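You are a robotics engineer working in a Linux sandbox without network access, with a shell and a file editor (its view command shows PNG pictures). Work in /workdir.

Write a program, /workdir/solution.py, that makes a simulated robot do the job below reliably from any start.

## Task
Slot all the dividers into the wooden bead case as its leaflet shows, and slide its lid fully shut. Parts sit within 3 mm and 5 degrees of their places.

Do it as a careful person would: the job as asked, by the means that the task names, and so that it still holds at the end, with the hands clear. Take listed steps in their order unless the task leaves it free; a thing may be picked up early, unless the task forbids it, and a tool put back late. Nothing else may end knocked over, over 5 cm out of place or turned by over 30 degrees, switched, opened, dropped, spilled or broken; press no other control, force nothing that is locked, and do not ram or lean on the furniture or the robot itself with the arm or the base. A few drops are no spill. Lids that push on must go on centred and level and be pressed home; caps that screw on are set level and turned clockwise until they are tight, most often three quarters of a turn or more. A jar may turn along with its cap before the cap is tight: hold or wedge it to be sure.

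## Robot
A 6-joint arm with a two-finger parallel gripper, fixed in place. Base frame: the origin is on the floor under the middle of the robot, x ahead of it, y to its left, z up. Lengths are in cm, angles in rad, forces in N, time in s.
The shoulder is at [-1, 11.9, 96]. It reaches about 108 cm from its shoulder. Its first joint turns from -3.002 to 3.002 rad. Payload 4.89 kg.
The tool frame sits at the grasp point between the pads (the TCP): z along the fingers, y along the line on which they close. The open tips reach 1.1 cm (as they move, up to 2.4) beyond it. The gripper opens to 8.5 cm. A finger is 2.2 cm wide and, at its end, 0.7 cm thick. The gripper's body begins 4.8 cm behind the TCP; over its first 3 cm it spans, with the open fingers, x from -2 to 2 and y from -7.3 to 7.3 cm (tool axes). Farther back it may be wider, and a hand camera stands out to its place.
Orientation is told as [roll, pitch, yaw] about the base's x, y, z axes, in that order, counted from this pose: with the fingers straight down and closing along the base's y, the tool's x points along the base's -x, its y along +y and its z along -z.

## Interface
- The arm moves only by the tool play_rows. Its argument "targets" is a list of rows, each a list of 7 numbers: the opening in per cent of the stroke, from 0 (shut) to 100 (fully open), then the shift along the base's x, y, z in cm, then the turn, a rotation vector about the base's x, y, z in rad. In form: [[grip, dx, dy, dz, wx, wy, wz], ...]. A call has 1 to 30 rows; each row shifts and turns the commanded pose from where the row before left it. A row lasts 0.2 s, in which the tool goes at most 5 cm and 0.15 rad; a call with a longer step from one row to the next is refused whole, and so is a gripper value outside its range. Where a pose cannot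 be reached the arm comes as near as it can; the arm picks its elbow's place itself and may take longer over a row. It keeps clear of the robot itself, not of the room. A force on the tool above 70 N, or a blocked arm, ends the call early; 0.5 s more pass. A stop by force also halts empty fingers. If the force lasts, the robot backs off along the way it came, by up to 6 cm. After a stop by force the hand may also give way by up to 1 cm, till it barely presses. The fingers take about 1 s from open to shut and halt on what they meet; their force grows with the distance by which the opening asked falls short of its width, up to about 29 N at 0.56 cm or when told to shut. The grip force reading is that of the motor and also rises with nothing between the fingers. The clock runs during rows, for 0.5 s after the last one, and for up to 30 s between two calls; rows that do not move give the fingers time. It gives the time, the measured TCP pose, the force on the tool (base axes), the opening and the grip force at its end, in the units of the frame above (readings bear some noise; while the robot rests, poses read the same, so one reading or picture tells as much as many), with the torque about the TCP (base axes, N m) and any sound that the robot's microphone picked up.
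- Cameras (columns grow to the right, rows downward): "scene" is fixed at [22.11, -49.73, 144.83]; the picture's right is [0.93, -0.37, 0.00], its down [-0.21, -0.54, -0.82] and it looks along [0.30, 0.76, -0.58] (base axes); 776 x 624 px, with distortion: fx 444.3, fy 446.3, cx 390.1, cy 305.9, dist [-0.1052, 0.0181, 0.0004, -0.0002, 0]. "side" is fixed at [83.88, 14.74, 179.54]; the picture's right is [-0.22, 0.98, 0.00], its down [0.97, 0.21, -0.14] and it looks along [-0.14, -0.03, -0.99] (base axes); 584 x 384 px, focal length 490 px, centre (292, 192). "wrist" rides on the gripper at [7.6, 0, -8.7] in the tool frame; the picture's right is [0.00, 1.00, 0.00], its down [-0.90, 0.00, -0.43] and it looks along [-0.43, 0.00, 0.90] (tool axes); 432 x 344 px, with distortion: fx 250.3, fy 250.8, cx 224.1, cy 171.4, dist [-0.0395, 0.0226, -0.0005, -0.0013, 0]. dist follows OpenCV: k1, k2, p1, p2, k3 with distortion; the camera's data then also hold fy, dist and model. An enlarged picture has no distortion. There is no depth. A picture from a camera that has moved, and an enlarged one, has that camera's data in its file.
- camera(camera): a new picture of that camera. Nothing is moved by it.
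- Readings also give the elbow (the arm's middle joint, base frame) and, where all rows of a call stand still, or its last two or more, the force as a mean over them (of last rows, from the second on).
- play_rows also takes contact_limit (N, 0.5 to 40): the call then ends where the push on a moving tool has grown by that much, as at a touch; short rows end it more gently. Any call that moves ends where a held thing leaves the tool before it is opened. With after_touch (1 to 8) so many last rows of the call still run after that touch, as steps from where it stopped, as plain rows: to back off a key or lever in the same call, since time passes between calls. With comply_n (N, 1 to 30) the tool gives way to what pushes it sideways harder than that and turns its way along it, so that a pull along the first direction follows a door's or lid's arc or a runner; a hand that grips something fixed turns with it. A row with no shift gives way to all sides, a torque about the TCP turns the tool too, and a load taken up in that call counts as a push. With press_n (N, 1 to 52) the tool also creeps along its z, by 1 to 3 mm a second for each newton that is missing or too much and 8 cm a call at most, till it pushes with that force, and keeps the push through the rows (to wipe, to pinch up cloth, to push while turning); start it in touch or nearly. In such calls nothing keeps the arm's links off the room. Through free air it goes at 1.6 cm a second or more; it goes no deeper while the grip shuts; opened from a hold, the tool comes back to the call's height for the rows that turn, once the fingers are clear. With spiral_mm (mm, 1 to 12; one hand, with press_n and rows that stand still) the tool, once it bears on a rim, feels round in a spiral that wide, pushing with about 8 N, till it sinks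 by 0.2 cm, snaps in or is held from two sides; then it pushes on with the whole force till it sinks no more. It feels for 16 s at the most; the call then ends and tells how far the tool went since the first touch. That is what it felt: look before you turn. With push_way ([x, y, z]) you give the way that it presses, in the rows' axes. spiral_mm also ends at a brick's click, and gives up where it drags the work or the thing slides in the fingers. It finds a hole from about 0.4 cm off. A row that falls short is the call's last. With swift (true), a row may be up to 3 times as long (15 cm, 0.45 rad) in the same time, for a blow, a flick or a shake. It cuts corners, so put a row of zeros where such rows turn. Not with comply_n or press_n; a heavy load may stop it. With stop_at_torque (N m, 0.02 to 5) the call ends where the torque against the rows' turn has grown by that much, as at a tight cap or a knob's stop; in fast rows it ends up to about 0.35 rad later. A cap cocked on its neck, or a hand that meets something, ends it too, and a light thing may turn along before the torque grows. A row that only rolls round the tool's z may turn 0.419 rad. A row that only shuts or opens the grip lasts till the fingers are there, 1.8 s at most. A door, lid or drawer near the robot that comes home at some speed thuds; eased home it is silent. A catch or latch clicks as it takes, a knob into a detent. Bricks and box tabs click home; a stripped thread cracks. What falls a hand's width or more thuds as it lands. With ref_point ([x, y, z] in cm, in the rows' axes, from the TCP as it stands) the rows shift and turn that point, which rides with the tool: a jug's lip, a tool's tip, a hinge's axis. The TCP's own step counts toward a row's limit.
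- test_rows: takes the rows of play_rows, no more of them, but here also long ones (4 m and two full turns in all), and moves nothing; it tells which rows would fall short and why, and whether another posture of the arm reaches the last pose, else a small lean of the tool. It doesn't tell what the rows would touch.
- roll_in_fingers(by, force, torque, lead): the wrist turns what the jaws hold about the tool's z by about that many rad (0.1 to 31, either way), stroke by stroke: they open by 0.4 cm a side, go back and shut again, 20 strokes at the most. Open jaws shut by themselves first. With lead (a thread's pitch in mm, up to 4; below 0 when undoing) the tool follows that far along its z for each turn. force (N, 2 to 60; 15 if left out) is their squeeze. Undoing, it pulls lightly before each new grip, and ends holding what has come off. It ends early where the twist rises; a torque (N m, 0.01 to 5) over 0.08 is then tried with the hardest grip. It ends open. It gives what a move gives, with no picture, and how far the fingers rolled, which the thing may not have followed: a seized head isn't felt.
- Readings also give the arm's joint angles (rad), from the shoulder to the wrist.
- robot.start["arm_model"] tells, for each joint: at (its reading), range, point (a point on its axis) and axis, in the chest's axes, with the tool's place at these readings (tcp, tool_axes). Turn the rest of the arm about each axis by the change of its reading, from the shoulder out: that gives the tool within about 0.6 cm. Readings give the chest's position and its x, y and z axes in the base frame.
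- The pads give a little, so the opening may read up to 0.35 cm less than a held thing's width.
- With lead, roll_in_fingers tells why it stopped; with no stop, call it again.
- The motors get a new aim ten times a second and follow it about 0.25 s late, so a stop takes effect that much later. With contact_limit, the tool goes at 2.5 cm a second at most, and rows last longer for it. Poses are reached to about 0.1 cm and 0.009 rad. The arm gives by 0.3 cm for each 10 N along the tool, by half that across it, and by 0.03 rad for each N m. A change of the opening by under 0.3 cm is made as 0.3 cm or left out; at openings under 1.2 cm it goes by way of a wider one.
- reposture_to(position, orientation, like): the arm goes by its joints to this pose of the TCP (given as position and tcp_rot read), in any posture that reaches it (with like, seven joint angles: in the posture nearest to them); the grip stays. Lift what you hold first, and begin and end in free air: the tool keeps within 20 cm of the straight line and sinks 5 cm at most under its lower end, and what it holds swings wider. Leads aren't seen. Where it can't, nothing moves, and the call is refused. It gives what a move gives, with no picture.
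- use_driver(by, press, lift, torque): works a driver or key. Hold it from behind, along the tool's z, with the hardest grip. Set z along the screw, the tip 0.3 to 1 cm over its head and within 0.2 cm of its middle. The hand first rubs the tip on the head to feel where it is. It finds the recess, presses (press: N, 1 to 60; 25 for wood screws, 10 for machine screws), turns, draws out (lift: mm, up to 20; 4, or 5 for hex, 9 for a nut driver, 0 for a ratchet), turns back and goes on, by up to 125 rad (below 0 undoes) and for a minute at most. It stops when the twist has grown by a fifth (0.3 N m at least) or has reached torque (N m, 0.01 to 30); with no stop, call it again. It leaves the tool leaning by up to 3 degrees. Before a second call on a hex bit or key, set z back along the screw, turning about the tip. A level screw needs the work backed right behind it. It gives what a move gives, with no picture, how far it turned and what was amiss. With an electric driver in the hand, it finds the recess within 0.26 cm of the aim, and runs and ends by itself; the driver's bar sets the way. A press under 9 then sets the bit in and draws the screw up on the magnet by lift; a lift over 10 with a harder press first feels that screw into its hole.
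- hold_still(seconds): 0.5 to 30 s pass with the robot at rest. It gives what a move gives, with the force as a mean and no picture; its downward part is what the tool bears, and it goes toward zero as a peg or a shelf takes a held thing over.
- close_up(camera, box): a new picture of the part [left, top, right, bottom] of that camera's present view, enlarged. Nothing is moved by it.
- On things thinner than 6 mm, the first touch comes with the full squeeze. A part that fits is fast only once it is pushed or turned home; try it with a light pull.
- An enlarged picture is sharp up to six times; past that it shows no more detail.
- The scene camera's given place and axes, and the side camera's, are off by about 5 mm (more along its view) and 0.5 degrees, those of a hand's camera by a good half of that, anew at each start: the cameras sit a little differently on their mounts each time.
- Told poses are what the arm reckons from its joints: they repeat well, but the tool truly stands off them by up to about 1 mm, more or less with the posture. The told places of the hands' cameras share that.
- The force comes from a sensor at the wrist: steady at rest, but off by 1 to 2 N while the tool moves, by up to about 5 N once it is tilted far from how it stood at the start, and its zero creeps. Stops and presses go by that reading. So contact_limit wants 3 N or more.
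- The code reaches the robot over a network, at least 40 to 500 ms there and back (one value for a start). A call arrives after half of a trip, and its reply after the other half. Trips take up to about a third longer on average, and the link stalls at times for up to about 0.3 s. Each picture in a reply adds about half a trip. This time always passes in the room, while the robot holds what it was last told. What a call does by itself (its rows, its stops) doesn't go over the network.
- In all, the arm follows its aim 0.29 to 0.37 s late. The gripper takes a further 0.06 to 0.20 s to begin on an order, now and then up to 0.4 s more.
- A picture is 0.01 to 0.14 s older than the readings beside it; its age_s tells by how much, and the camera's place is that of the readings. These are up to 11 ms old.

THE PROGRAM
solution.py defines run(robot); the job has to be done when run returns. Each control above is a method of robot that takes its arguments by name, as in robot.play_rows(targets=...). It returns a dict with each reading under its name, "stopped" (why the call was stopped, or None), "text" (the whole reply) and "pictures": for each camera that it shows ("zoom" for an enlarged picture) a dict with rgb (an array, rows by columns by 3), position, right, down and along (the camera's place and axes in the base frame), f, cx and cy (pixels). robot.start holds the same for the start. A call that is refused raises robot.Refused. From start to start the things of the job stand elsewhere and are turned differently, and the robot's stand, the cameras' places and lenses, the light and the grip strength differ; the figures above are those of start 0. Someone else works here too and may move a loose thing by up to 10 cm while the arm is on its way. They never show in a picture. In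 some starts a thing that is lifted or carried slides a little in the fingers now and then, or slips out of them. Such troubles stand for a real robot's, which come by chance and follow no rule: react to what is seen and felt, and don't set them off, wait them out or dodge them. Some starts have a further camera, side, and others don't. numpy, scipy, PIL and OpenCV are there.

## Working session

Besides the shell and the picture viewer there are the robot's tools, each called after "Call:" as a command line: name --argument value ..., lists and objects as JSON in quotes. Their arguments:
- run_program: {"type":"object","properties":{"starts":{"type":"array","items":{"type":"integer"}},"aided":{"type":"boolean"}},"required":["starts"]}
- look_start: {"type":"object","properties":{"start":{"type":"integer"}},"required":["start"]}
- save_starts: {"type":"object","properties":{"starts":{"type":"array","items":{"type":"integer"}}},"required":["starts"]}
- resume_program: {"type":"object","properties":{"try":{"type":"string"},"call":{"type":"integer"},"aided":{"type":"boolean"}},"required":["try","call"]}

Start 0 reads:
t: 0.0
position: [44.27, 38.33, 109.14]
tcp_rot: [0.0, 0.0, 0.002]
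ft_force: [0.0, 0.0, 0.0]
wrist_torque: [0.0, 0.0, 0.0]
finger_gap: 8.52
grasp_force: 0.1
joint angles: [0.536, 0.086, 0.0, 1.614, 1.7, 1.571, 0.536]
elbow: [8.78, 2.49, 138.31]
chest position: [-0.01, 0.01, 96.0]
chest axes: [[1.0, 0.0, 0.0], [0.0, 1.0, 0.0], [0.0, 0.0, 1.0]]
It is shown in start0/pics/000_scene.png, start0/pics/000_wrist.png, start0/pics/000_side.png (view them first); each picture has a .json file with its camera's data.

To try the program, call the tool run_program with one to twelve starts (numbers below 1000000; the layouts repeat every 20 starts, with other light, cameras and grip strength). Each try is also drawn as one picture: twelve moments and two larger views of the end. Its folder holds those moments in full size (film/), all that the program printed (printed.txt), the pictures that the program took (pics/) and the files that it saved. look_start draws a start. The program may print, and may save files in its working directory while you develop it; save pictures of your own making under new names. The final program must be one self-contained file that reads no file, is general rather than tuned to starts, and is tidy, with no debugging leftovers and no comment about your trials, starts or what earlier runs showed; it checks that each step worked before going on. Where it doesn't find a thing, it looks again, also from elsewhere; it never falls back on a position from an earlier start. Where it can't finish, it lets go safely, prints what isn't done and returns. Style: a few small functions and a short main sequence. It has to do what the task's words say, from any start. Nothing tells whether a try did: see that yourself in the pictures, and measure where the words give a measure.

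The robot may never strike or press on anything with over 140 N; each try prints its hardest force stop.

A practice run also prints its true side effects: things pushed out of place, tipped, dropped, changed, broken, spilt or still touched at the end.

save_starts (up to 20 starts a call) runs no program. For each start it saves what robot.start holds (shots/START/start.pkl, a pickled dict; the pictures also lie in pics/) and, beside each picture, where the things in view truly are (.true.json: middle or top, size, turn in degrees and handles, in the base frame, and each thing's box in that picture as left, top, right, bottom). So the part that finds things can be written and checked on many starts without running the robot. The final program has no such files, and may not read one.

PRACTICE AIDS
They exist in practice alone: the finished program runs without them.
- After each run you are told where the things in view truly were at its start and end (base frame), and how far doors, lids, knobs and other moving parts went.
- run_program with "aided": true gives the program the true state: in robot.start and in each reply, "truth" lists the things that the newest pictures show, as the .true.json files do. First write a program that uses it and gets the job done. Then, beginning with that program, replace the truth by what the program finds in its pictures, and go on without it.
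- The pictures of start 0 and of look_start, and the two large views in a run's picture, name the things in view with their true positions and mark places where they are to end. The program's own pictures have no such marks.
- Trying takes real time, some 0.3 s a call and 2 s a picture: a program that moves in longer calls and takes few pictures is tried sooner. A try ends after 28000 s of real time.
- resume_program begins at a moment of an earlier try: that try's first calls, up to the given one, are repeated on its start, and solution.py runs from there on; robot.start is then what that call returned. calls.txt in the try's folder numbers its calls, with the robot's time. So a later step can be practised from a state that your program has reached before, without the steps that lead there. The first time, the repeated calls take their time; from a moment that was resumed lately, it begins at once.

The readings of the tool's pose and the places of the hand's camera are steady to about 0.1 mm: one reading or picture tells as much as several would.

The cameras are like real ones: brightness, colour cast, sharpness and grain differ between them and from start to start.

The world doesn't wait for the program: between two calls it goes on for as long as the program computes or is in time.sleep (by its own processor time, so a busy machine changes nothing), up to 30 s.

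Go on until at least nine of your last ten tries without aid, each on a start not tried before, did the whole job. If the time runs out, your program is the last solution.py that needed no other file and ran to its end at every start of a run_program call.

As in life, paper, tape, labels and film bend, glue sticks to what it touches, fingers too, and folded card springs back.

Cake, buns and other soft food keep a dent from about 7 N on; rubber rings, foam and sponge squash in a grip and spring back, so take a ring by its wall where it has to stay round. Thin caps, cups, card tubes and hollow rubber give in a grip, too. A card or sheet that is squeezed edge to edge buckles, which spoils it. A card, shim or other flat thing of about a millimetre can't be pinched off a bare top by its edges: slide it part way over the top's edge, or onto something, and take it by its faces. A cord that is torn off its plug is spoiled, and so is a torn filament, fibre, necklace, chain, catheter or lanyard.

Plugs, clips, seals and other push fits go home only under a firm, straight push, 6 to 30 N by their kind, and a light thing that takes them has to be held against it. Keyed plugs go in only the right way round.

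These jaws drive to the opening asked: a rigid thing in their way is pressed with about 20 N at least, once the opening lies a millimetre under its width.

```bash
cd /workdir; ls -laR . | head -50; cat start0/pics/*.json; nproc; python3 -V
```

```text
.:
total 16
drwxr-xr-x  4 agent agent 4096 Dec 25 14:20 .
drwxr-xr-x 22 root  root  4096 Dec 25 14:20 ..
drwxr-xr-x  2 agent agent 4096 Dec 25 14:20 pics
drwxr-xr-x  3 agent agent 4096 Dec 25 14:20 start0

./pics:
total 8
drwxr-xr-x 2 agent agent 4096 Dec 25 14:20 .
drwxr-xr-x 4 agent agent 4096 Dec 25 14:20 ..

./start0:
total 12
drwxr-xr-x 3 agent agent 4096 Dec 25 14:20 .
drwxr-xr-x 4 agent agent 4096 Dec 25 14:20 ..
drwxr-xr-x 2 agent agent 4096 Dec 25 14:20 pics

./start0/pics:
total 1180
drwxr-xr-x 2 agent agent   4096 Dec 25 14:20 .
drwxr-xr-x 3 agent agent   4096 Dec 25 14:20 ..
-rw-r--r-- 1 agent agent    275 Jan  1  1970 000_scene.json
-rw-r--r-- 1 agent agent 678550 Jan  1  1970 000_scene.png
-rw-r--r-- 1 agent agent    194 Jan  1  1970 000_side.json
-rw-r--r-- 1 agent agent 317914 Jan  1  1970 000_side.png
-rw-r--r-- 1 agent agent    274 Jan  1  1970 000_wrist.json
-rw-r--r-- 1 agent agent 187288 Jan  1  1970 000_wrist.png
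{"position": [22.11, -49.73, 144.83], "right": [0.9303, -0.3668, 0.0], "down": [-0.2121, -0.5379, -0.8159], "along": [0.2992, 0.759, -0.5782], "f": 444.3, "cx": 390.1, "cy": 305.9, "fy": 446.3, "dist": [-0.1052, 0.0181, 0.0004, -0.0002, 0], "model": "radial", "age_s": 0.045}{"position": [83.88, 14.74, 179.54], "right": [-0.216, 0.9764, 0.0], "down": [0.967, 0.2139, -0.1384], "along": [-0.1351, -0.0299, -0.9904], "f": 489.6, "cx": 292.0, "cy": 192.0, "age_s": 0.071}{"position": [36.63, 38.28, 117.73], "right": [-0.0012, 1.0, -0.0019], "down": [0.9024, 0.002, 0.4309], "along": [0.4309, -0.0012, -0.9024], "f": 250.3, "cx": 224.1, "cy": 171.4, "fy": 250.8, "dist": [-0.0395, 0.0226, -0.0005, -0.0013, 0], "model": "radial", "age_s": 0.037}2
Python 3.13.15
```

View /workdir/start0/pics/000_scene.png

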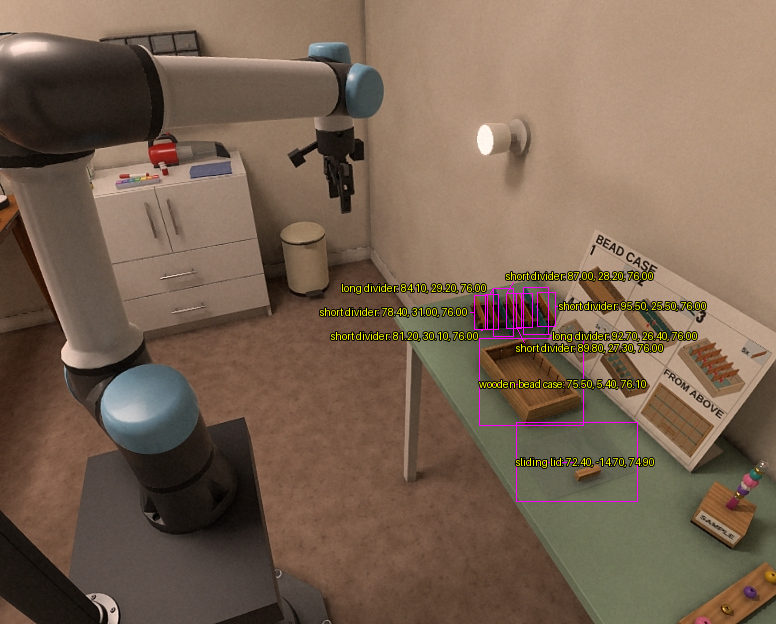

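View /workdir/start0/pics/000_wrist.png

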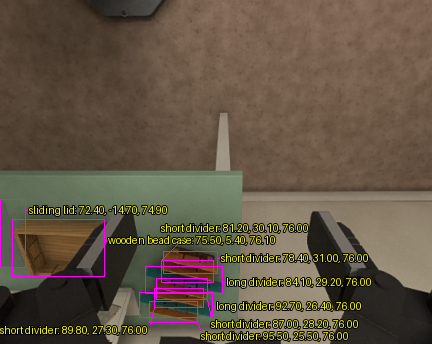

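View /workdir/start0/pics/000_side.png

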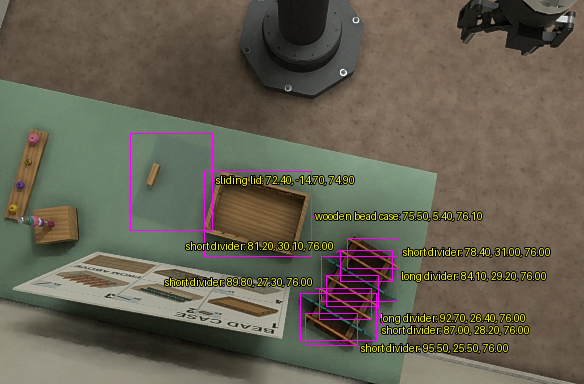

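Call:
save_starts --starts '[0,1,2,3,4,5,6,7,8,9,10,11,12,13,14,15,16,17,18,19]'

```text
shots/0: start.pkl, pics/000_scene.true.json, pics/000_wrist.true.json, pics/000_side.true.json
shots/1: start.pkl, pics/000_scene.true.json, pics/000_wrist.true.json, pics/000_side.true.json
shots/2: start.pkl, pics/000_scene.true.json, pics/000_wrist.true.json, pics/000_side.true.json
shots/3: start.pkl, pics/000_scene.true.json, pics/000_wrist.true.json, pics/000_side.true.json
shots/4: start.pkl, pics/000_scene.true.json, pics/000_wrist.true.json, pics/000_side.true.json
shots/5: start.pkl, pics/000_scene.true.json, pics/000_wrist.true.json, pics/000_side.true.json
shots/6: start.pkl, pics/000_scene.true.json, pics/000_wrist.true.json, pics/000_side.true.json
shots/7: start.pkl, pics/000_scene.true.json, pics/000_wrist.true.json, pics/000_side.true.json
shots/8: start.pkl, pics/000_scene.true.json, pics/000_wrist.true.json, pics/000_side.true.json
shots/9: start.pkl, pics/000_scene.true.json, pics/000_wrist.true.json, pics/000_side.true.json
shots/10: start.pkl, pics/000_scene.true.json, pics/000_wrist.true.json, pics/000_side.true.json
shots/11: start.pkl, pics/000_scene.true.json, pics/000_wrist.true.json, pics/000_side.true.json
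shots/12: start.pkl, pics/000_scene.true.json, pics/000_wrist.true.json, pics/000_side.true.json
shots/13: start.pkl, pics/000_scene.true.json, pics/000_wrist.true.json, pics/000_side.true.json
shots/14: start.pkl, pics/000_scene.true.json, pics/000_wrist.true.json, pics/000_side.true.json
shots/15: start.pkl, pics/000_scene.true.json, pics/000_wrist.true.json, pics/000_side.true.json
shots/16: start.pkl, pics/000_scene.true.json, pics/000_wrist.true.json, pics/000_side.true.json
shots/17: start.pkl, pics/000_scene.true.json, pics/000_wrist.true.json, pics/000_side.true.json
shots/18: start.pkl, pics/000_scene.true.json, pics/000_wrist.true.json, pics/000_side.true.json
shots/19: start.pkl, pics/000_scene.true.json, pics/000_wrist.true.json, pics/000_side.true.json
```

```bash
cd /workdir; ls -R shots | head -40; cat shots/0/pics/*scene*.true.json; python3 -c "
import pickle
d=pickle.load(open('shots/0/start.pkl','rb'))
for k,v in d.items():
    if k=='pictures':
        for c,p in v.items(): print(c,{a:(b if a!='rgb' else b.shape) for a,b in p.items()})
    else: print(k,v)
"
```

```text
shots:
0
1
10
11
12
13
14
15
16
17
18
19
2
3
4
5
6
7
8
9

shots/0:
pics
start.pkl

shots/0/pics:
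000_scene.json
000_scene.png
000_scene.true.json
000_side.json
000_side.png
000_side.true.json
000_wrist.json
000_wrist.png
000_wrist.true.json

shots/1:
pics
start.pkl
{"time_s": 0.0, "things": [{"name": "wooden bead case", "centre": [75.5, 5.4, 76.1], "size": [19.8, 13.2, 4.2], "yaw": 88.0, "tilt": 0, "foot_top_z": [74.0, 78.2], "box": [479, 338, 583, 425]}, {"name": "long divider", "centre": [84.1, 29.2, 76.0], "size": [17.9, 0.3, 2.8], "yaw": -108.0, "tilt": 0, "foot_top_z": [74.6, 77.4], "box": [493, 288, 513, 336]}, {"name": "long divider", "centre": [92.7, 26.4, 76.0], "size": [17.9, 0.3, 2.8], "yaw": -108.0, "tilt": 0, "foot_top_z": [74.6, 77.4], "box": [523, 287, 548, 334]}, {"name": "short divider", "centre": [78.4, 31.0, 76.0], "size": [11.9, 0.3, 2.8], "yaw": -108.0, "tilt": 0, "foot_top_z": [74.6, 77.4], "box": [474, 295, 487, 329]}, {"name": "short divider", "centre": [81.2, 30.1, 76.0], "size": [11.9, 0.3, 2.8], "yaw": -108.0, "tilt": 0, "foot_top_z": [74.6, 77.4], "box": [485, 294, 498, 329]}, {"name": "short divider", "centre": [87.0, 28.2, 76.0], "size": [11.9, 0.3, 2.8], "yaw": -108.0, "tilt": 0, "foot_top_z": [74.6, 77.4], "box": [506, 293, 521, 328]}, {"name": "short divider", "centre": [89.8, 27.3, 76.0], "size": [11.9, 0.3, 2.8], "yaw": -108.0, "tilt": 0, "foot_top_z": [74.6, 77.4], "box": [516, 293, 532, 327]}, {"name": "short divider", "centre": [95.5, 25.5, 76.0], "size": [11.9, 0.3, 2.8], "yaw": -108.0, "tilt": 0, "foot_top_z": [74.6, 77.4], "box": [537, 292, 555, 326]}, {"name": "sliding lid", "centre": [72.4, -14.7, 74.9], "size": [18.8, 12.6, 1.9], "yaw": -5.0, "tilt": 0, "foot_top_z": [74.0, 75.9], "box": [516, 422, 637, 501]}]}stopped None
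text t: 0.0
position: [44.27, 38.33, 109.14]
tcp_rot: [0.0, 0.0, 0.002]
ft_force: [0.0, 0.0, 0.0]
wrist_torque: [0.0, 0.0, 0.0]
finger_gap: 8.52
grasp_force: 0.1
joint angles: [0.536, 0.086, 0.0, 1.614, 1.7, 1.571, 0.536]
elbow: [8.78, 2.49, 138.31]
chest position: [-0.01, 0.01, 96.0]
chest axes: [[1.0, 0.0, 0.0], [0.0, 1.0, 0.0], [0.0, 0.0, 1.0]]
t 0.0
position [44.27, 38.33, 109.14]
tcp_rot [0.0, 0.0, 0.002]
ft_force [0.0, 0.0, 0.0]
wrist_torque [0.0, 0.0, 0.0]
finger_gap 8.52
grasp_force 0.1
joint angles [0.536, 0.086, 0.0, 1.614, 1.7, 1.571, 0.536]
elbow [8.78, 2.49, 138.31]
chest position [-0.01, 0.01, 96.0]
chest axes [[1.0, 0.0, 0.0], [0.0, 1.0, 0.0], [0.0, 0.0, 1.0]]
scene {'position': array([ 22.11, -49.73, 144.83]), 'right': array([ 0.9303, -0.3668,  0.    ]), 'down': array([-0.2121, -0.5379, -0.8159]), 'along': array([ 0.2992,  0.759 , -0.5782]), 'f': 444.3, 'cx': 390.1, 'cy': 305.9, 'fy': 446.3, 'dist': array([-0.1052,  0.0181,  0.0004, -0.0002,  0.    ]), 'model': 'radial', 'age_s': 0.045, 'rgb': (624, 776, 3)}
wrist {'position': array([ 36.63,  38.28, 117.73]), 'right': array([-0.0012,  1.    , -0.0019]), 'down': array([0.9024, 0.002 , 0.4309]), 'along': array([ 0.4309, -0.0012, -0.9024]), 'f': 250.3, 'cx': 224.1, 'cy': 171.4, 'fy': 250.8, 'dist': array([-0.0395,  0.0226, -0.0005, -0.0013,  0.    ]), 'model': 'radial', 'age_s': 0.037, 'rgb': (344, 432, 3)}
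side {'position': array([ 83.88,  14.74, 179.54]), 'right': array([-0.216 ,  0.9764,  0.    ]), 'down': array([ 0.967 ,  0.2139, -0.1384]), 'along': array([-0.1351, -0.0299, -0.9904]), 'f': 489.6, 'cx': 292.0, 'cy': 192.0, 'age_s': 0.071, 'rgb': (384, 584, 3)}
arm_model {'at': [0.53634, 0.08517, 0.0, 1.61373, 1.69943, 1.57149, 0.53547], 'range': [[-2.96706, 2.96706], [-1.65806, 1.95477], [0.0, 0.0], [0.03491, 2.86234], [-1.15192, 4.76475], [-2.96706, 2.96706], [-3.05433, 3.05433]], 'point': [[6.0, 0.0, 0.0], [-1.05, 11.86, 0.0], [-1.05, 11.86, 0.0], [8.75, 2.45, 42.35], [42.17, 22.32, 37.34], [35.68, 33.23, 37.34], [44.28, 38.34, 27.34]], 'axis': [[0.0, 0.0, 1.0], [-0.511, 0.8596, 0.0], [0.0, 0.0, 0.0], [-0.511, 0.8596, 0.0], [0.511, -0.8596, 0.0], [-0.8596, -0.511, -0.0004], [0.0007, -0.0003, -1.0]], 'slides': [False, False, False, False, False, False, False], 'tcp': [44.29, 38.34, 13.14], 'tool_axes': [[-1.0, -0.0009, -0.0007], [-0.0009, 1.0, -0.0003], [0.0007, -0.0003, -1.0]]}
```

```bash
cd /workdir; python3 -c "
import pickle,json,glob
for s in range(20):
    d=pickle.load(open(f'shots/{s}/start.pkl','rb'))
    print('==',s,d['position'],d['tcp_rot'],d['chest position'],list(d['pictures']),d['pictures']['scene']['position'],d['pictures']['scene']['rgb'].shape,d['pictures']['wrist']['rgb'].shape,d['pictures']['wrist']['f'], d['arm_model']['point'][1])
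    seen={}
    for f in glob.glob(f'shots/{s}/pics/*.true.json'):
        for t in json.load(open(f))['things']:
            seen[(t['name'],tuple(t['centre']))]=t
    for k,t in sorted(seen.items()): print('   ',t['name'],t['centre'],t['size'],t['yaw'],t['foot_top_z'])
"
python3 -c "
from PIL import Image
import glob
for cam in ['scene','side','wrist']:
  for part in range(2 if cam!='scene' else 4):
    n=10 if cam!='scene' else 6
    ims=[Image.open(f'/workdir/shots/{s}/pics/000_{cam}.png') for s in range(part*n,min(20,part*n+n))]
    W=max(i.width for i in ims);H=max(i.height for i in ims)
    c=3
    M=Image.new('RGB',(W*c,H*((len(ims)+c-1)//c)))
    for k,i in enumerate(ims): M.paste(i,(k%c*W,k//c*H))
    M.save(f'/workdir/pics/m_{cam}_{part}.png')
"
```

```text
== 0 [44.27, 38.33, 109.14] [0.0, 0.0, 0.002] [-0.01, 0.01, 96.0] ['scene', 'wrist', 'side'] [ 22.11 -49.73 144.83] (624, 776, 3) (344, 432, 3) 250.3 [-1.05, 11.86, 0.0]
    long divider [84.1, 29.2, 76.0] [17.9, 0.3, 2.8] -108.0 [74.6, 77.4]
    long divider [92.7, 26.4, 76.0] [17.9, 0.3, 2.8] -108.0 [74.6, 77.4]
    short divider [78.4, 31.0, 76.0] [11.9, 0.3, 2.8] -108.0 [74.6, 77.4]
    short divider [81.2, 30.1, 76.0] [11.9, 0.3, 2.8] -108.0 [74.6, 77.4]
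    short divider [87.0, 28.2, 76.0] [11.9, 0.3, 2.8] -108.0 [74.6, 77.4]
    short divider [89.8, 27.3, 76.0] [11.9, 0.3, 2.8] -108.0 [74.6, 77.4]
    short divider [95.5, 25.5, 76.0] [11.9, 0.3, 2.8] -108.0 [74.6, 77.4]
    sliding lid [72.4, -14.7, 74.9] [18.8, 12.6, 1.9] -5.0 [74.0, 75.9]
    wooden bead case [75.5, 5.4, 76.1] [19.8, 13.2, 4.2] 88.0 [74.0, 78.2]
== 1 [37.16, 48.16, 109.27] [0.002, 0.0, 0.0] [0.0, 0.02, 96.01] ['scene', 'wrist', 'side'] [  5.12 -49.69 128.91] (624, 776, 3) (344, 432, 3) 250.3 [-3.51, 10.0, 0.0]
    long divider [70.9, 39.8, 76.0] [17.9, 0.3, 2.8] -80.0 [74.6, 77.4]
    long divider [79.7, 41.4, 76.0] [17.9, 0.3, 2.8] -80.0 [74.6, 77.4]
    short divider [65.0, 38.7, 76.0] [11.9, 0.3, 2.8] -80.0 [74.6, 77.4]
    short divider [67.9, 39.2, 76.0] [11.9, 0.3, 2.8] -80.0 [74.6, 77.4]
    short divider [73.8, 40.3, 76.0] [11.9, 0.3, 2.8] -80.0 [74.6, 77.4]
    short divider [76.8, 40.8, 76.0] [11.9, 0.3, 2.8] -80.0 [74.6, 77.4]
    short divider [82.7, 41.9, 76.0] [11.9, 0.3, 2.8] -80.0 [74.6, 77.4]
    sliding lid [71.7, -8.5, 74.9] [18.8, 12.6, 1.9] -78.0 [74.0, 75.9]
    wooden bead case [71.6, 14.8, 76.1] [19.8, 13.2, 4.2] -157.0 [74.0, 78.2]
== 2 [35.52, 40.02, 105.24] [0.0, 0.0, 0.0] [-0.0, 0.01, 96.0] ['scene', 'wrist', 'side'] [ 40.18 -49.78 128.83] (624, 776, 3) (344, 432, 3) 250.3 [-2.49, 10.88, 0.0]
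    long divider [70.9, 33.2, 76.0] [17.9, 0.3, 2.8] -95.0 [74.6, 77.4]
    long divider [79.9, 32.4, 76.0] [17.9, 0.3, 2.8] -95.0 [74.6, 77.4]
    short divider [65.0, 33.7, 76.0] [11.9, 0.3, 2.8] -95.0 [74.6, 77.4]
    short divider [67.9, 33.4, 76.0] [11.9, 0.3, 2.8] -95.0 [74.6, 77.4]
    short divider [73.9, 32.9, 76.0] [11.9, 0.3, 2.8] -95.0 [74.6, 77.4]
    short divider [76.9, 32.7, 76.0] [11.9, 0.3, 2.8] -95.0 [74.6, 77.4]
    short divider [82.9, 32.2, 76.0] [11.9, 0.3, 2.8] -95.0 [74.6, 77.4]
    sliding lid [78.7, -14.0, 74.9] [18.8, 12.6, 1.9] -81.0 [74.0, 75.9]
    wooden bead case [67.0, 9.6, 76.1] [19.8, 13.2, 4.2] 144.0 [74.0, 78.2]
== 3 [54.85, 11.41, 107.09] [-0.001, -0.004, 0.001] [0.01, -0.03, 95.99] ['scene', 'wrist', 'side'] [ 22.22  49.82 128.83] (624, 776, 3) (344, 432, 3) 250.3 [6.56, 13.79, 0.0]
    case leaflet [89.1, 10.0, 88.9] [42.0, 10.5, 29.8] -90.0 [74.0, 103.8]
    divider rack [64.2, 32.5, 74.8] [10.0, 20.8, 1.6] -81.0 [74.0, 75.6]
    long divider [61.2, 32.1, 76.0] [17.9, 0.3, 2.8] -81.0 [74.6, 77.4]
    long divider [70.1, 33.4, 76.0] [17.9, 0.3, 2.8] -81.0 [74.6, 77.4]
    short divider [55.3, 31.2, 76.0] [11.9, 0.3, 2.8] -81.0 [74.6, 77.4]
    short divider [58.3, 31.6, 76.0] [11.9, 0.3, 2.8] -81.0 [74.6, 77.4]
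    short divider [64.2, 32.5, 76.0] [11.9, 0.3, 2.8] -81.0 [74.6, 77.4]
    short divider [67.2, 33.0, 76.0] [11.9, 0.3, 2.8] -81.0 [74.6, 77.4]
    short divider [73.1, 33.8, 76.0] [11.9, 0.3, 2.8] -81.0 [74.6, 77.4]
    sliding lid [56.9, -16.1, 74.9] [18.8, 12.6, 1.9] 100.0 [74.0, 75.9]
    wooden bead case [73.9, -2.0, 76.1] [19.8, 13.2, 4.2] 93.0 [74.0, 78.2]
== 4 [37.78, 32.69, 107.33] [0.0, 0.0, 0.0] [-0.01, 0.01, 95.99] ['scene', 'wrist', 'side'] [ 22.1  -49.73 144.83] (624, 776, 3) (344, 432, 3) 250.3 [-0.63, 12.1, 0.0]
    long divider [70.4, 28.3, 76.0] [17.9, 0.3, 2.8] -101.0 [74.6, 77.4]
    long divider [79.2, 26.6, 76.0] [17.9, 0.3, 2.8] -101.0 [74.6, 77.4]
    short divider [64.5, 29.5, 76.0] [11.9, 0.3, 2.8] -101.0 [74.6, 77.4]
    short divider [67.4, 28.9, 76.0] [11.9, 0.3, 2.8] -101.0 [74.6, 77.4]
    short divider [73.3, 27.8, 76.0] [11.9, 0.3, 2.8] -101.0 [74.6, 77.4]
    short divider [76.3, 27.2, 76.0] [11.9, 0.3, 2.8] -101.0 [74.6, 77.4]
    short divider [82.2, 26.1, 76.0] [11.9, 0.3, 2.8] -101.0 [74.6, 77.4]
    sliding lid [74.5, -18.6, 74.9] [18.8, 12.6, 1.9] 17.0 [74.0, 75.9]
    wooden bead case [74.6, 4.0, 76.1] [19.8, 13.2, 4.2] -123.0 [74.0, 78.2]
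== 5 [44.47, -17.19, 102.17] [0.0, 0.0, 0.0] [0.0, 0.01, 96.03] ['scene', 'wrist', 'side'] [  5.24  49.84 128.83] (624, 776, 3) (344, 432, 3) 250.3 [15.35, 10.15, 0.0]
    long divider [74.9, 30.4, 76.0] [17.9, 0.3, 2.8] -90.0 [74.6, 77.4]
    long divider [83.9, 30.4, 76.0] [17.9, 0.3, 2.8] -90.0 [74.6, 77.4]
    short divider [68.9, 30.4, 76.0] [11.9, 0.3, 2.8] -90.0 [74.6, 77.4]
    short divider [71.9, 30.4, 76.0] [11.9, 0.3, 2.8] -90.0 [74.6, 77.4]
    short divider [77.9, 30.4, 76.0] [11.9, 0.3, 2.8] -90.0 [74.6, 77.4]
    short divider [80.9, 30.4, 76.0] [11.9, 0.3, 2.8] -90.0 [74.6, 77.4]
    short divider [86.9, 30.4, 76.0] [11.9, 0.3, 2.8] -90.0 [74.6, 77.4]
    sliding lid [71.9, -23.5, 74.9] [18.8, 12.6, 1.9] 108.0 [74.0, 75.9]
    wooden bead case [71.6, 0.1, 76.1] [19.8, 13.2, 4.2] 96.0 [74.0, 78.2]
== 6 [38.84, -36.62, 107.71] [0.0, 0.0, 0.0] [0.01, -0.01, 96.0] ['scene', 'wrist', 'side'] [ 40.15  49.76 128.82] (624, 776, 3) (344, 432, 3) 250.3 [18.39, 6.07, 0.0]
    long divider [76.2, 21.5, 76.0] [17.9, 0.3, 2.8] -114.0 [74.6, 77.4]
    long divider [84.4, 17.8, 76.0] [17.9, 0.3, 2.8] -114.0 [74.6, 77.4]
    short divider [70.8, 24.0, 76.0] [11.9, 0.3, 2.8] -114.0 [74.6, 77.4]
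    short divider [73.5, 22.7, 76.0] [11.9, 0.3, 2.8] -114.0 [74.6, 77.4]
    short divider [79.0, 20.2, 76.0] [11.9, 0.3, 2.8] -114.0 [74.6, 77.4]
    short divider [81.7, 19.0, 76.0] [11.9, 0.3, 2.8] -114.0 [74.6, 77.4]
    short divider [87.2, 16.5, 76.0] [11.9, 0.3, 2.8] -114.0 [74.6, 77.4]
    sliding lid [77.6, -36.5, 74.9] [18.8, 12.6, 1.9] 102.0 [74.0, 75.9]
    wooden bead case [78.1, -10.2, 76.1] [19.8, 13.2, 4.2] 160.0 [74.0, 78.2]
== 7 [48.59, -18.78, 104.54] [0.0, 0.0, 0.0] [-0.0, -0.01, 96.02] ['scene', 'wrist', 'side'] [ 22.26  49.82 128.89] (624, 776, 3) (344, 432, 3) 250.3 [14.97, 10.49, 0.0]
    case leaflet [83.2, 2.2, 88.9] [42.0, 10.5, 29.8] -90.0 [74.0, 103.8]
    gold spacer bead [65.3, -41.0, 75.4] [1.4, 1.4, 0.8] -90.0 [75.0, 75.8]
    long divider [73.3, 34.4, 76.0] [17.9, 0.3, 2.8] -81.0 [74.6, 77.4]
    long divider [82.2, 35.8, 76.0] [17.9, 0.3, 2.8] -81.0 [74.6, 77.4]
    pin board [67.9, -41.0, 74.7] [4.0, 20.0, 1.5] -90.0 [74.0, 75.5]
    pink melon bead [60.1, -41.0, 75.8] [2.2, 2.2, 1.7] -90.0 [75.0, 76.7]
    purple round bead [70.5, -41.0, 75.7] [1.7, 1.7, 1.4] -90.0 [75.0, 76.4]
    sample stand [77.1, -30.5, 82.3] [7.0, 7.0, 16.7] -70.0 [74.0, 90.7]
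    short divider [67.4, 33.4, 76.0] [11.9, 0.3, 2.8] -81.0 [74.6, 77.4]
    short divider [70.3, 33.9, 76.0] [11.9, 0.3, 2.8] -81.0 [74.6, 77.4]
    short divider [76.2, 34.8, 76.0] [11.9, 0.3, 2.8] -81.0 [74.6, 77.4]
    short divider [79.2, 35.3, 76.0] [11.9, 0.3, 2.8] -81.0 [74.6, 77.4]
    short divider [85.1, 36.3, 76.0] [11.9, 0.3, 2.8] -81.0 [74.6, 77.4]
    sliding lid [65.6, -11.9, 74.9] [18.8, 12.6, 1.9] 3.0 [74.0, 75.9]
    wooden bead case [57.7, 10.0, 76.1] [19.8, 13.2, 4.2] 83.0 [74.0, 78.2]
== 8 [55.52, -28.63, 100.9] [0.0, 0.0, 0.0] [0.0, -0.0, 96.01] ['scene', 'wrist', 'side'] [ 22.26  49.61 128.8 ] (624, 776, 3) (344, 432, 3) 250.3 [15.51, 10.0, 0.0]
    bare pen [66.1, -64.0, 82.2] [1.3, 1.3, 15.2] -90.0 [74.6, 89.8]
    gold spacer bead [60.3, -51.0, 75.4] [1.4, 1.4, 0.8] -90.0 [75.0, 75.8]
    long divider [60.8, 18.5, 76.0] [17.9, 0.3, 2.8] -102.0 [74.6, 77.4]
    long divider [69.6, 16.6, 76.0] [17.9, 0.3, 2.8] -102.0 [74.6, 77.4]
    pin board [62.9, -51.0, 74.7] [4.0, 20.0, 1.5] -90.0 [74.0, 75.5]
    pink melon bead [55.1, -51.0, 75.8] [2.2, 2.2, 1.7] -90.0 [75.0, 76.7]
    purple round bead [65.5, -51.0, 75.7] [1.7, 1.7, 1.4] -90.0 [75.0, 76.4]
    sample stand [72.1, -40.5, 82.3] [7.0, 7.0, 16.7] -70.0 [74.0, 90.7]
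    short divider [55.0, 19.8, 76.0] [11.9, 0.3, 2.8] -102.0 [74.6, 77.4]
    short divider [57.9, 19.2, 76.0] [11.9, 0.3, 2.8] -102.0 [74.6, 77.4]
    short divider [63.8, 17.9, 76.0] [11.9, 0.3, 2.8] -102.0 [74.6, 77.4]
    short divider [66.7, 17.2, 76.0] [11.9, 0.3, 2.8] -102.0 [74.6, 77.4]
    short divider [72.5, 16.0, 76.0] [11.9, 0.3, 2.8] -102.0 [74.6, 77.4]
    sliding lid [56.8, -31.5, 74.9] [18.8, 12.6, 1.9] 83.0 [74.0, 75.9]
    wooden bead case [60.2, -4.8, 76.1] [19.8, 13.2, 4.2] -11.0 [74.0, 78.2]
    yellow round bead [70.7, -51.0, 75.7] [1.7, 1.7, 1.4] -90.0 [75.0, 76.4]
== 9 [49.45, -39.15, 100.49] [0.0, 0.0, 0.0] [-0.01, 0.0, 96.01] ['scene', 'wrist', 'side'] [  5.27  64.84 128.87] (624, 776, 3) (344, 432, 3) 250.3 [17.34, 7.86, 0.0]
    end knob [64.1, -69.0, 74.8] [1.4, 1.4, 1.5] 90.0 [74.0, 75.5]
    gold spacer bead [70.3, -56.0, 75.4] [1.4, 1.4, 0.8] -90.0 [75.0, 75.8]
    long divider [69.1, 19.2, 76.0] [17.9, 0.3, 2.8] -91.0 [74.6, 77.4]
    long divider [78.1, 19.1, 76.0] [17.9, 0.3, 2.8] -91.0 [74.6, 77.4]
    pin board [72.9, -56.0, 74.7] [4.0, 20.0, 1.5] -90.0 [74.0, 75.5]
    pink melon bead [65.1, -56.0, 75.8] [2.2, 2.2, 1.7] -90.0 [75.0, 76.7]
    purple round bead [75.5, -56.0, 75.7] [1.7, 1.7, 1.4] -90.0 [75.0, 76.4]
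    sample stand [82.1, -45.5, 82.3] [7.0, 7.0, 16.7] -70.0 [74.0, 90.7]
    short divider [63.1, 19.3, 76.0] [11.9, 0.3, 2.8] -91.0 [74.6, 77.4]
    short divider [66.1, 19.2, 76.0] [11.9, 0.3, 2.8] -91.0 [74.6, 77.4]
    short divider [72.1, 19.1, 76.0] [11.9, 0.3, 2.8] -91.0 [74.6, 77.4]
    short divider [75.1, 19.1, 76.0] [11.9, 0.3, 2.8] -91.0 [74.6, 77.4]
    short divider [81.1, 19.0, 76.0] [11.9, 0.3, 2.8] -91.0 [74.6, 77.4]
    sliding lid [66.9, -29.4, 74.9] [18.8, 12.6, 1.9] -171.0 [74.0, 75.9]
    wooden bead case [70.3, -6.6, 76.1] [19.8, 13.2, 4.2] 51.0 [74.0, 78.2]
    yellow round bead [80.7, -56.0, 75.7] [1.7, 1.7, 1.4] -90.0 [75.0, 76.4]
== 10 [63.57, -5.61, 101.07] [0.0, 0.0, 0.0] [0.01, 0.0, 96.01] ['scene', 'wrist', 'side'] [ 22.19  49.82 128.79] (624, 776, 3) (344, 432, 3) 250.3 [10.49, 13.05, 0.0]
    case leaflet [89.2, 10.0, 88.9] [42.0, 10.5, 29.8] -90.0 [74.0, 103.8]
    long divider [66.1, 30.0, 76.0] [17.9, 0.3, 2.8] -76.0 [74.6, 77.4]
    long divider [74.9, 32.3, 76.0] [17.9, 0.3, 2.8] -76.0 [74.6, 77.4]
    pin board [67.9, -41.0, 74.7] [4.0, 20.0, 1.5] -90.0 [74.0, 75.5]
    pink melon bead [60.1, -41.0, 75.8] [2.2, 2.2, 1.7] -90.0 [75.0, 76.7]
    purple round bead [70.5, -41.0, 75.7] [1.7, 1.7, 1.4] -90.0 [75.0, 76.4]
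    sample stand [77.1, -30.5, 82.3] [7.0, 7.0, 16.7] -70.0 [74.0, 90.7]
    short divider [60.3, 28.5, 76.0] [11.9, 0.3, 2.8] -76.0 [74.6, 77.4]
    short divider [63.2, 29.3, 76.0] [11.9, 0.3, 2.8] -76.0 [74.6, 77.4]
    short divider [69.0, 30.8, 76.0] [11.9, 0.3, 2.8] -76.0 [74.6, 77.4]
    short divider [72.0, 31.5, 76.0] [11.9, 0.3, 2.8] -76.0 [74.6, 77.4]
    short divider [77.8, 33.0, 76.0] [11.9, 0.3, 2.8] -76.0 [74.6, 77.4]
    sliding lid [68.4, -14.8, 74.9] [18.8, 12.6, 1.9] 8.0 [74.0, 75.9]
    wooden bead case [67.3, 10.7, 76.1] [19.8, 13.2, 4.2] -12.0 [74.0, 78.2]
== 11 [45.23, -16.39, 108.92] [-0.001, 0.0, 0.002] [-0.02, -0.01, 96.0] ['scene', 'wrist', 'side'] [  5.19  64.76 144.86] (624, 776, 3) (344, 432, 3) 250.3 [15.06, 10.41, 0.0]
    long divider [73.6, 39.8, 76.0] [17.9, 0.3, 2.8] -93.0 [74.6, 77.4]
    long divider [82.6, 39.3, 76.0] [17.9, 0.3, 2.8] -93.0 [74.6, 77.4]
    short divider [67.6, 40.1, 76.0] [11.9, 0.3, 2.8] -93.0 [74.6, 77.4]
    short divider [70.6, 39.9, 76.0] [11.9, 0.3, 2.8] -93.0 [74.6, 77.4]
    short divider [76.6, 39.6, 76.0] [11.9, 0.3, 2.8] -93.0 [74.6, 77.4]
    short divider [79.6, 39.4, 76.0] [11.9, 0.3, 2.8] -93.0 [74.6, 77.4]
    short divider [85.6, 39.1, 76.0] [11.9, 0.3, 2.8] -93.0 [74.6, 77.4]
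    sliding lid [68.6, -14.0, 74.9] [18.8, 12.6, 1.9] 116.0 [74.0, 75.9]
    wooden bead case [79.7, 13.4, 76.1] [19.8, 13.2, 4.2] -83.0 [74.0, 78.2]
== 12 [44.63, -12.05, 101.02] [-0.002, 0.002, -0.002] [0.01, 0.02, 95.98] ['scene', 'wrist', 'side'] [  5.13  64.71 128.88] (624, 776, 3) (344, 432, 3) 250.3 [14.23, 11.08, 0.0]
    long divider [61.5, 31.0, 76.0] [17.9, 0.3, 2.8] -109.0 [74.6, 77.4]
    long divider [70.0, 28.1, 76.0] [17.9, 0.3, 2.8] -109.0 [74.6, 77.4]
    short divider [55.8, 32.9, 76.0] [11.9, 0.3, 2.8] -109.0 [74.6, 77.4]
    short divider [58.6, 32.0, 76.0] [11.9, 0.3, 2.8] -109.0 [74.6, 77.4]
    short divider [64.3, 30.0, 76.0] [11.9, 0.3, 2.8] -109.0 [74.6, 77.4]
    short divider [67.2, 29.0, 76.0] [11.9, 0.3, 2.8] -109.0 [74.6, 77.4]
    short divider [72.8, 27.1, 76.0] [11.9, 0.3, 2.8] -109.0 [74.6, 77.4]
    sliding lid [60.2, -27.0, 74.9] [18.8, 12.6, 1.9] 135.0 [74.0, 75.9]
    wooden bead case [64.6, 1.8, 76.1] [19.8, 13.2, 4.2] -144.0 [74.0, 78.2]
== 13 [55.26, -9.44, 108.24] [0.0, 0.0, 0.0] [-0.02, 0.02, 96.01] ['scene', 'wrist', 'side'] [  5.15  64.73 128.86] (624, 776, 3) (344, 432, 3) 250.3 [12.13, 12.36, 0.0]
    case leaflet [82.7, 1.1, 88.9] [42.0, 10.5, 29.8] -90.0 [74.0, 103.8]
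    long divider [66.3, 32.8, 76.0] [17.9, 0.3, 2.8] -64.0 [74.6, 77.4]
    long divider [74.4, 36.8, 76.0] [17.9, 0.3, 2.8] -64.0 [74.6, 77.4]
    sample stand [72.1, -30.5, 82.3] [7.0, 7.0, 16.7] -70.0 [74.0, 90.7]
    short divider [60.9, 30.2, 76.0] [11.9, 0.3, 2.8] -64.0 [74.6, 77.4]
    short divider [63.6, 31.5, 76.0] [11.9, 0.3, 2.8] -64.0 [74.6, 77.4]
    short divider [69.0, 34.1, 76.0] [11.9, 0.3, 2.8] -64.0 [74.6, 77.4]
    short divider [71.7, 35.4, 76.0] [11.9, 0.3, 2.8] -64.0 [74.6, 77.4]
    short divider [77.1, 38.1, 76.0] [11.9, 0.3, 2.8] -64.0 [74.6, 77.4]
    sliding lid [56.2, -20.3, 74.9] [18.8, 12.6, 1.9] 94.0 [74.0, 75.9]
    wooden bead case [60.1, 9.3, 76.1] [19.8, 13.2, 4.2] 99.0 [74.0, 78.2]
== 14 [41.51, 16.58, 104.64] [0.0, 0.002, -0.003] [-0.01, -0.01, 96.0] ['scene', 'wrist', 'side'] [  5.23  64.81 128.84] (624, 776, 3) (344, 432, 3) 250.3 [4.79, 13.75, 0.0]
    divider rack [61.0, 30.5, 74.8] [10.0, 20.8, 1.6] -95.0 [74.0, 75.6]
    long divider [58.0, 30.8, 76.0] [17.9, 0.3, 2.8] -95.0 [74.6, 77.4]
    long divider [67.0, 30.0, 76.0] [17.9, 0.3, 2.8] -95.0 [74.6, 77.4]
    short divider [52.0, 31.3, 76.0] [11.9, 0.3, 2.8] -95.0 [74.6, 77.4]
    short divider [55.0, 31.0, 76.0] [11.9, 0.3, 2.8] -95.0 [74.6, 77.4]
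    short divider [61.0, 30.5, 76.0] [11.9, 0.3, 2.8] -95.0 [74.6, 77.4]
    short divider [64.0, 30.3, 76.0] [11.9, 0.3, 2.8] -95.0 [74.6, 77.4]
    short divider [69.9, 29.7, 76.0] [11.9, 0.3, 2.8] -95.0 [74.6, 77.4]
    sliding lid [64.5, -11.8, 74.9] [18.8, 12.6, 1.9] -34.0 [74.0, 75.9]
    wooden bead case [61.6, 11.1, 76.1] [19.8, 13.2, 4.2] 0.0 [74.0, 78.2]
== 15 [43.29, 30.16, 109.17] [0.0, 0.0, 0.0] [0.02, -0.01, 96.01] ['scene', 'wrist', 'side'] [ 22.22  64.83 128.81] (624, 776, 3) (344, 432, 3) 250.3 [0.67, 12.73, 0.0]
    long divider [71.5, 34.2, 76.0] [17.9, 0.3, 2.8] -91.0 [74.6, 77.4]
    long divider [80.5, 34.1, 76.0] [17.9, 0.3, 2.8] -91.0 [74.6, 77.4]
    short divider [65.5, 34.3, 76.0] [11.9, 0.3, 2.8] -91.0 [74.6, 77.4]
    short divider [68.5, 34.3, 76.0] [11.9, 0.3, 2.8] -91.0 [74.6, 77.4]
    short divider [74.5, 34.2, 76.0] [11.9, 0.3, 2.8] -91.0 [74.6, 77.4]
    short divider [77.5, 34.1, 76.0] [11.9, 0.3, 2.8] -91.0 [74.6, 77.4]
    short divider [83.5, 34.0, 76.0] [11.9, 0.3, 2.8] -91.0 [74.6, 77.4]
    sliding lid [62.8, -12.1, 74.9] [18.8, 12.6, 1.9] 12.0 [74.0, 75.9]
    wooden bead case [61.7, 9.2, 76.1] [19.8, 13.2, 4.2] -158.0 [74.0, 78.2]
== 16 [49.29, 39.08, 104.19] [0.0, 0.0, 0.0] [-0.01, 0.0, 96.02] ['scene', 'wrist', 'side'] [  5.24 -64.78 144.88] (624, 776, 3) (344, 432, 3) 250.3 [-0.65, 12.09, 0.0]
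    divider rack [62.6, 28.3, 74.8] [10.0, 20.8, 1.6] -101.0 [74.0, 75.6]
    long divider [59.6, 28.9, 76.0] [17.9, 0.3, 2.8] -101.0 [74.6, 77.4]
    long divider [68.5, 27.1, 76.0] [17.9, 0.3, 2.8] -101.0 [74.6, 77.4]
    short divider [53.8, 30.1, 76.0] [11.9, 0.3, 2.8] -101.0 [74.6, 77.4]
    short divider [56.7, 29.5, 76.0] [11.9, 0.3, 2.8] -101.0 [74.6, 77.4]
    short divider [62.6, 28.3, 76.0] [11.9, 0.3, 2.8] -101.0 [74.6, 77.4]
    short divider [65.5, 27.7, 76.0] [11.9, 0.3, 2.8] -101.0 [74.6, 77.4]
    short divider [71.4, 26.5, 76.0] [11.9, 0.3, 2.8] -101.0 [74.6, 77.4]
    sliding lid [60.0, -15.3, 74.9] [18.8, 12.6, 1.9] 111.0 [74.0, 75.9]
    wooden bead case [66.7, 8.6, 76.1] [19.8, 13.2, 4.2] -3.0 [74.0, 78.2]
== 17 [55.18, 9.81, 101.07] [0.0, 0.0, 0.0] [-0.0, 0.01, 96.01] ['scene', 'wrist', 'side'] [ 40.09 -49.75 128.8 ] (624, 776, 3) (344, 432, 3) 250.3 [7.02, 13.76, 0.0]
    case leaflet [83.2, 17.4, 88.9] [42.0, 10.5, 29.8] -92.0 [74.0, 103.8]
    divider rack [56.7, 32.8, 74.8] [10.0, 20.8, 1.6] -61.0 [74.0, 75.6]
    long divider [54.1, 31.3, 76.0] [17.9, 0.3, 2.8] -61.0 [74.6, 77.4]
    long divider [62.0, 35.7, 76.0] [17.9, 0.3, 2.8] -61.0 [74.6, 77.4]
    short divider [48.9, 28.4, 76.0] [11.9, 0.3, 2.8] -61.0 [74.6, 77.4]
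    short divider [51.5, 29.9, 76.0] [11.9, 0.3, 2.8] -61.0 [74.6, 77.4]
    short divider [56.7, 32.8, 76.0] [11.9, 0.3, 2.8] -61.0 [74.6, 77.4]
    short divider [59.3, 34.3, 76.0] [11.9, 0.3, 2.8] -61.0 [74.6, 77.4]
    short divider [64.6, 37.2, 76.0] [11.9, 0.3, 2.8] -61.0 [74.6, 77.4]
    sliding lid [54.7, -25.2, 74.9] [18.8, 12.6, 1.9] 73.0 [74.0, 75.9]
    wooden bead case [60.9, 1.3, 76.1] [19.8, 13.2, 4.2] -69.0 [74.0, 78.2]
== 18 [52.29, 20.24, 100.87] [0.0, 0.0, 0.0] [-0.01, -0.01, 95.99] ['scene', 'wrist', 'side'] [  5.21 -49.79 128.85] (624, 776, 3) (344, 432, 3) 250.3 [4.02, 13.66, 0.0]
    divider rack [72.6, 25.5, 74.8] [10.0, 20.8, 1.6] -83.0 [74.0, 75.6]
    long divider [69.6, 25.2, 76.0] [17.9, 0.3, 2.8] -83.0 [74.6, 77.4]
    long divider [78.5, 26.3, 76.0] [17.9, 0.3, 2.8] -83.0 [74.6, 77.4]
    short divider [63.6, 24.4, 76.0] [11.9, 0.3, 2.8] -83.0 [74.6, 77.4]
    short divider [66.6, 24.8, 76.0] [11.9, 0.3, 2.8] -83.0 [74.6, 77.4]
    short divider [72.6, 25.5, 76.0] [11.9, 0.3, 2.8] -83.0 [74.6, 77.4]
    short divider [75.6, 25.9, 76.0] [11.9, 0.3, 2.8] -83.0 [74.6, 77.4]
    short divider [81.5, 26.6, 76.0] [11.9, 0.3, 2.8] -83.0 [74.6, 77.4]
    sliding lid [68.0, -31.6, 74.9] [18.8, 12.6, 1.9] -81.0 [74.0, 75.9]
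    wooden bead case [69.7, -2.4, 76.1] [19.8, 13.2, 4.2] 133.0 [74.0, 78.2]
== 19 [46.61, -4.15, 101.59] [0.0, 0.0, 0.002] [0.0, -0.01, 96.0] ['scene', 'wrist', 'side'] [  5.13  64.73 128.85] (624, 776, 3) (344, 432, 3) 250.3 [11.83, 12.51, 0.0]
    long divider [82.7, 31.4, 76.0] [17.9, 0.3, 2.8] -92.0 [74.6, 77.4]
    long divider [91.7, 31.2, 76.0] [17.9, 0.3, 2.8] -92.0 [74.6, 77.4]
    short divider [76.7, 31.6, 76.0] [11.9, 0.3, 2.8] -92.0 [74.6, 77.4]
    short divider [79.7, 31.5, 76.0] [11.9, 0.3, 2.8] -92.0 [74.6, 77.4]
    short divider [85.7, 31.3, 76.0] [11.9, 0.3, 2.8] -92.0 [74.6, 77.4]
    short divider [88.7, 31.2, 76.0] [11.9, 0.3, 2.8] -92.0 [74.6, 77.4]
    short divider [94.7, 31.1, 76.0] [11.9, 0.3, 2.8] -92.0 [74.6, 77.4]
    sliding lid [85.3, -7.3, 74.9] [18.8, 12.6, 1.9] 1.0 [74.0, 75.9]
    wooden bead case [79.3, 10.5, 76.1] [19.8, 13.2, 4.2] -20.0 [74.0, 78.2]
```

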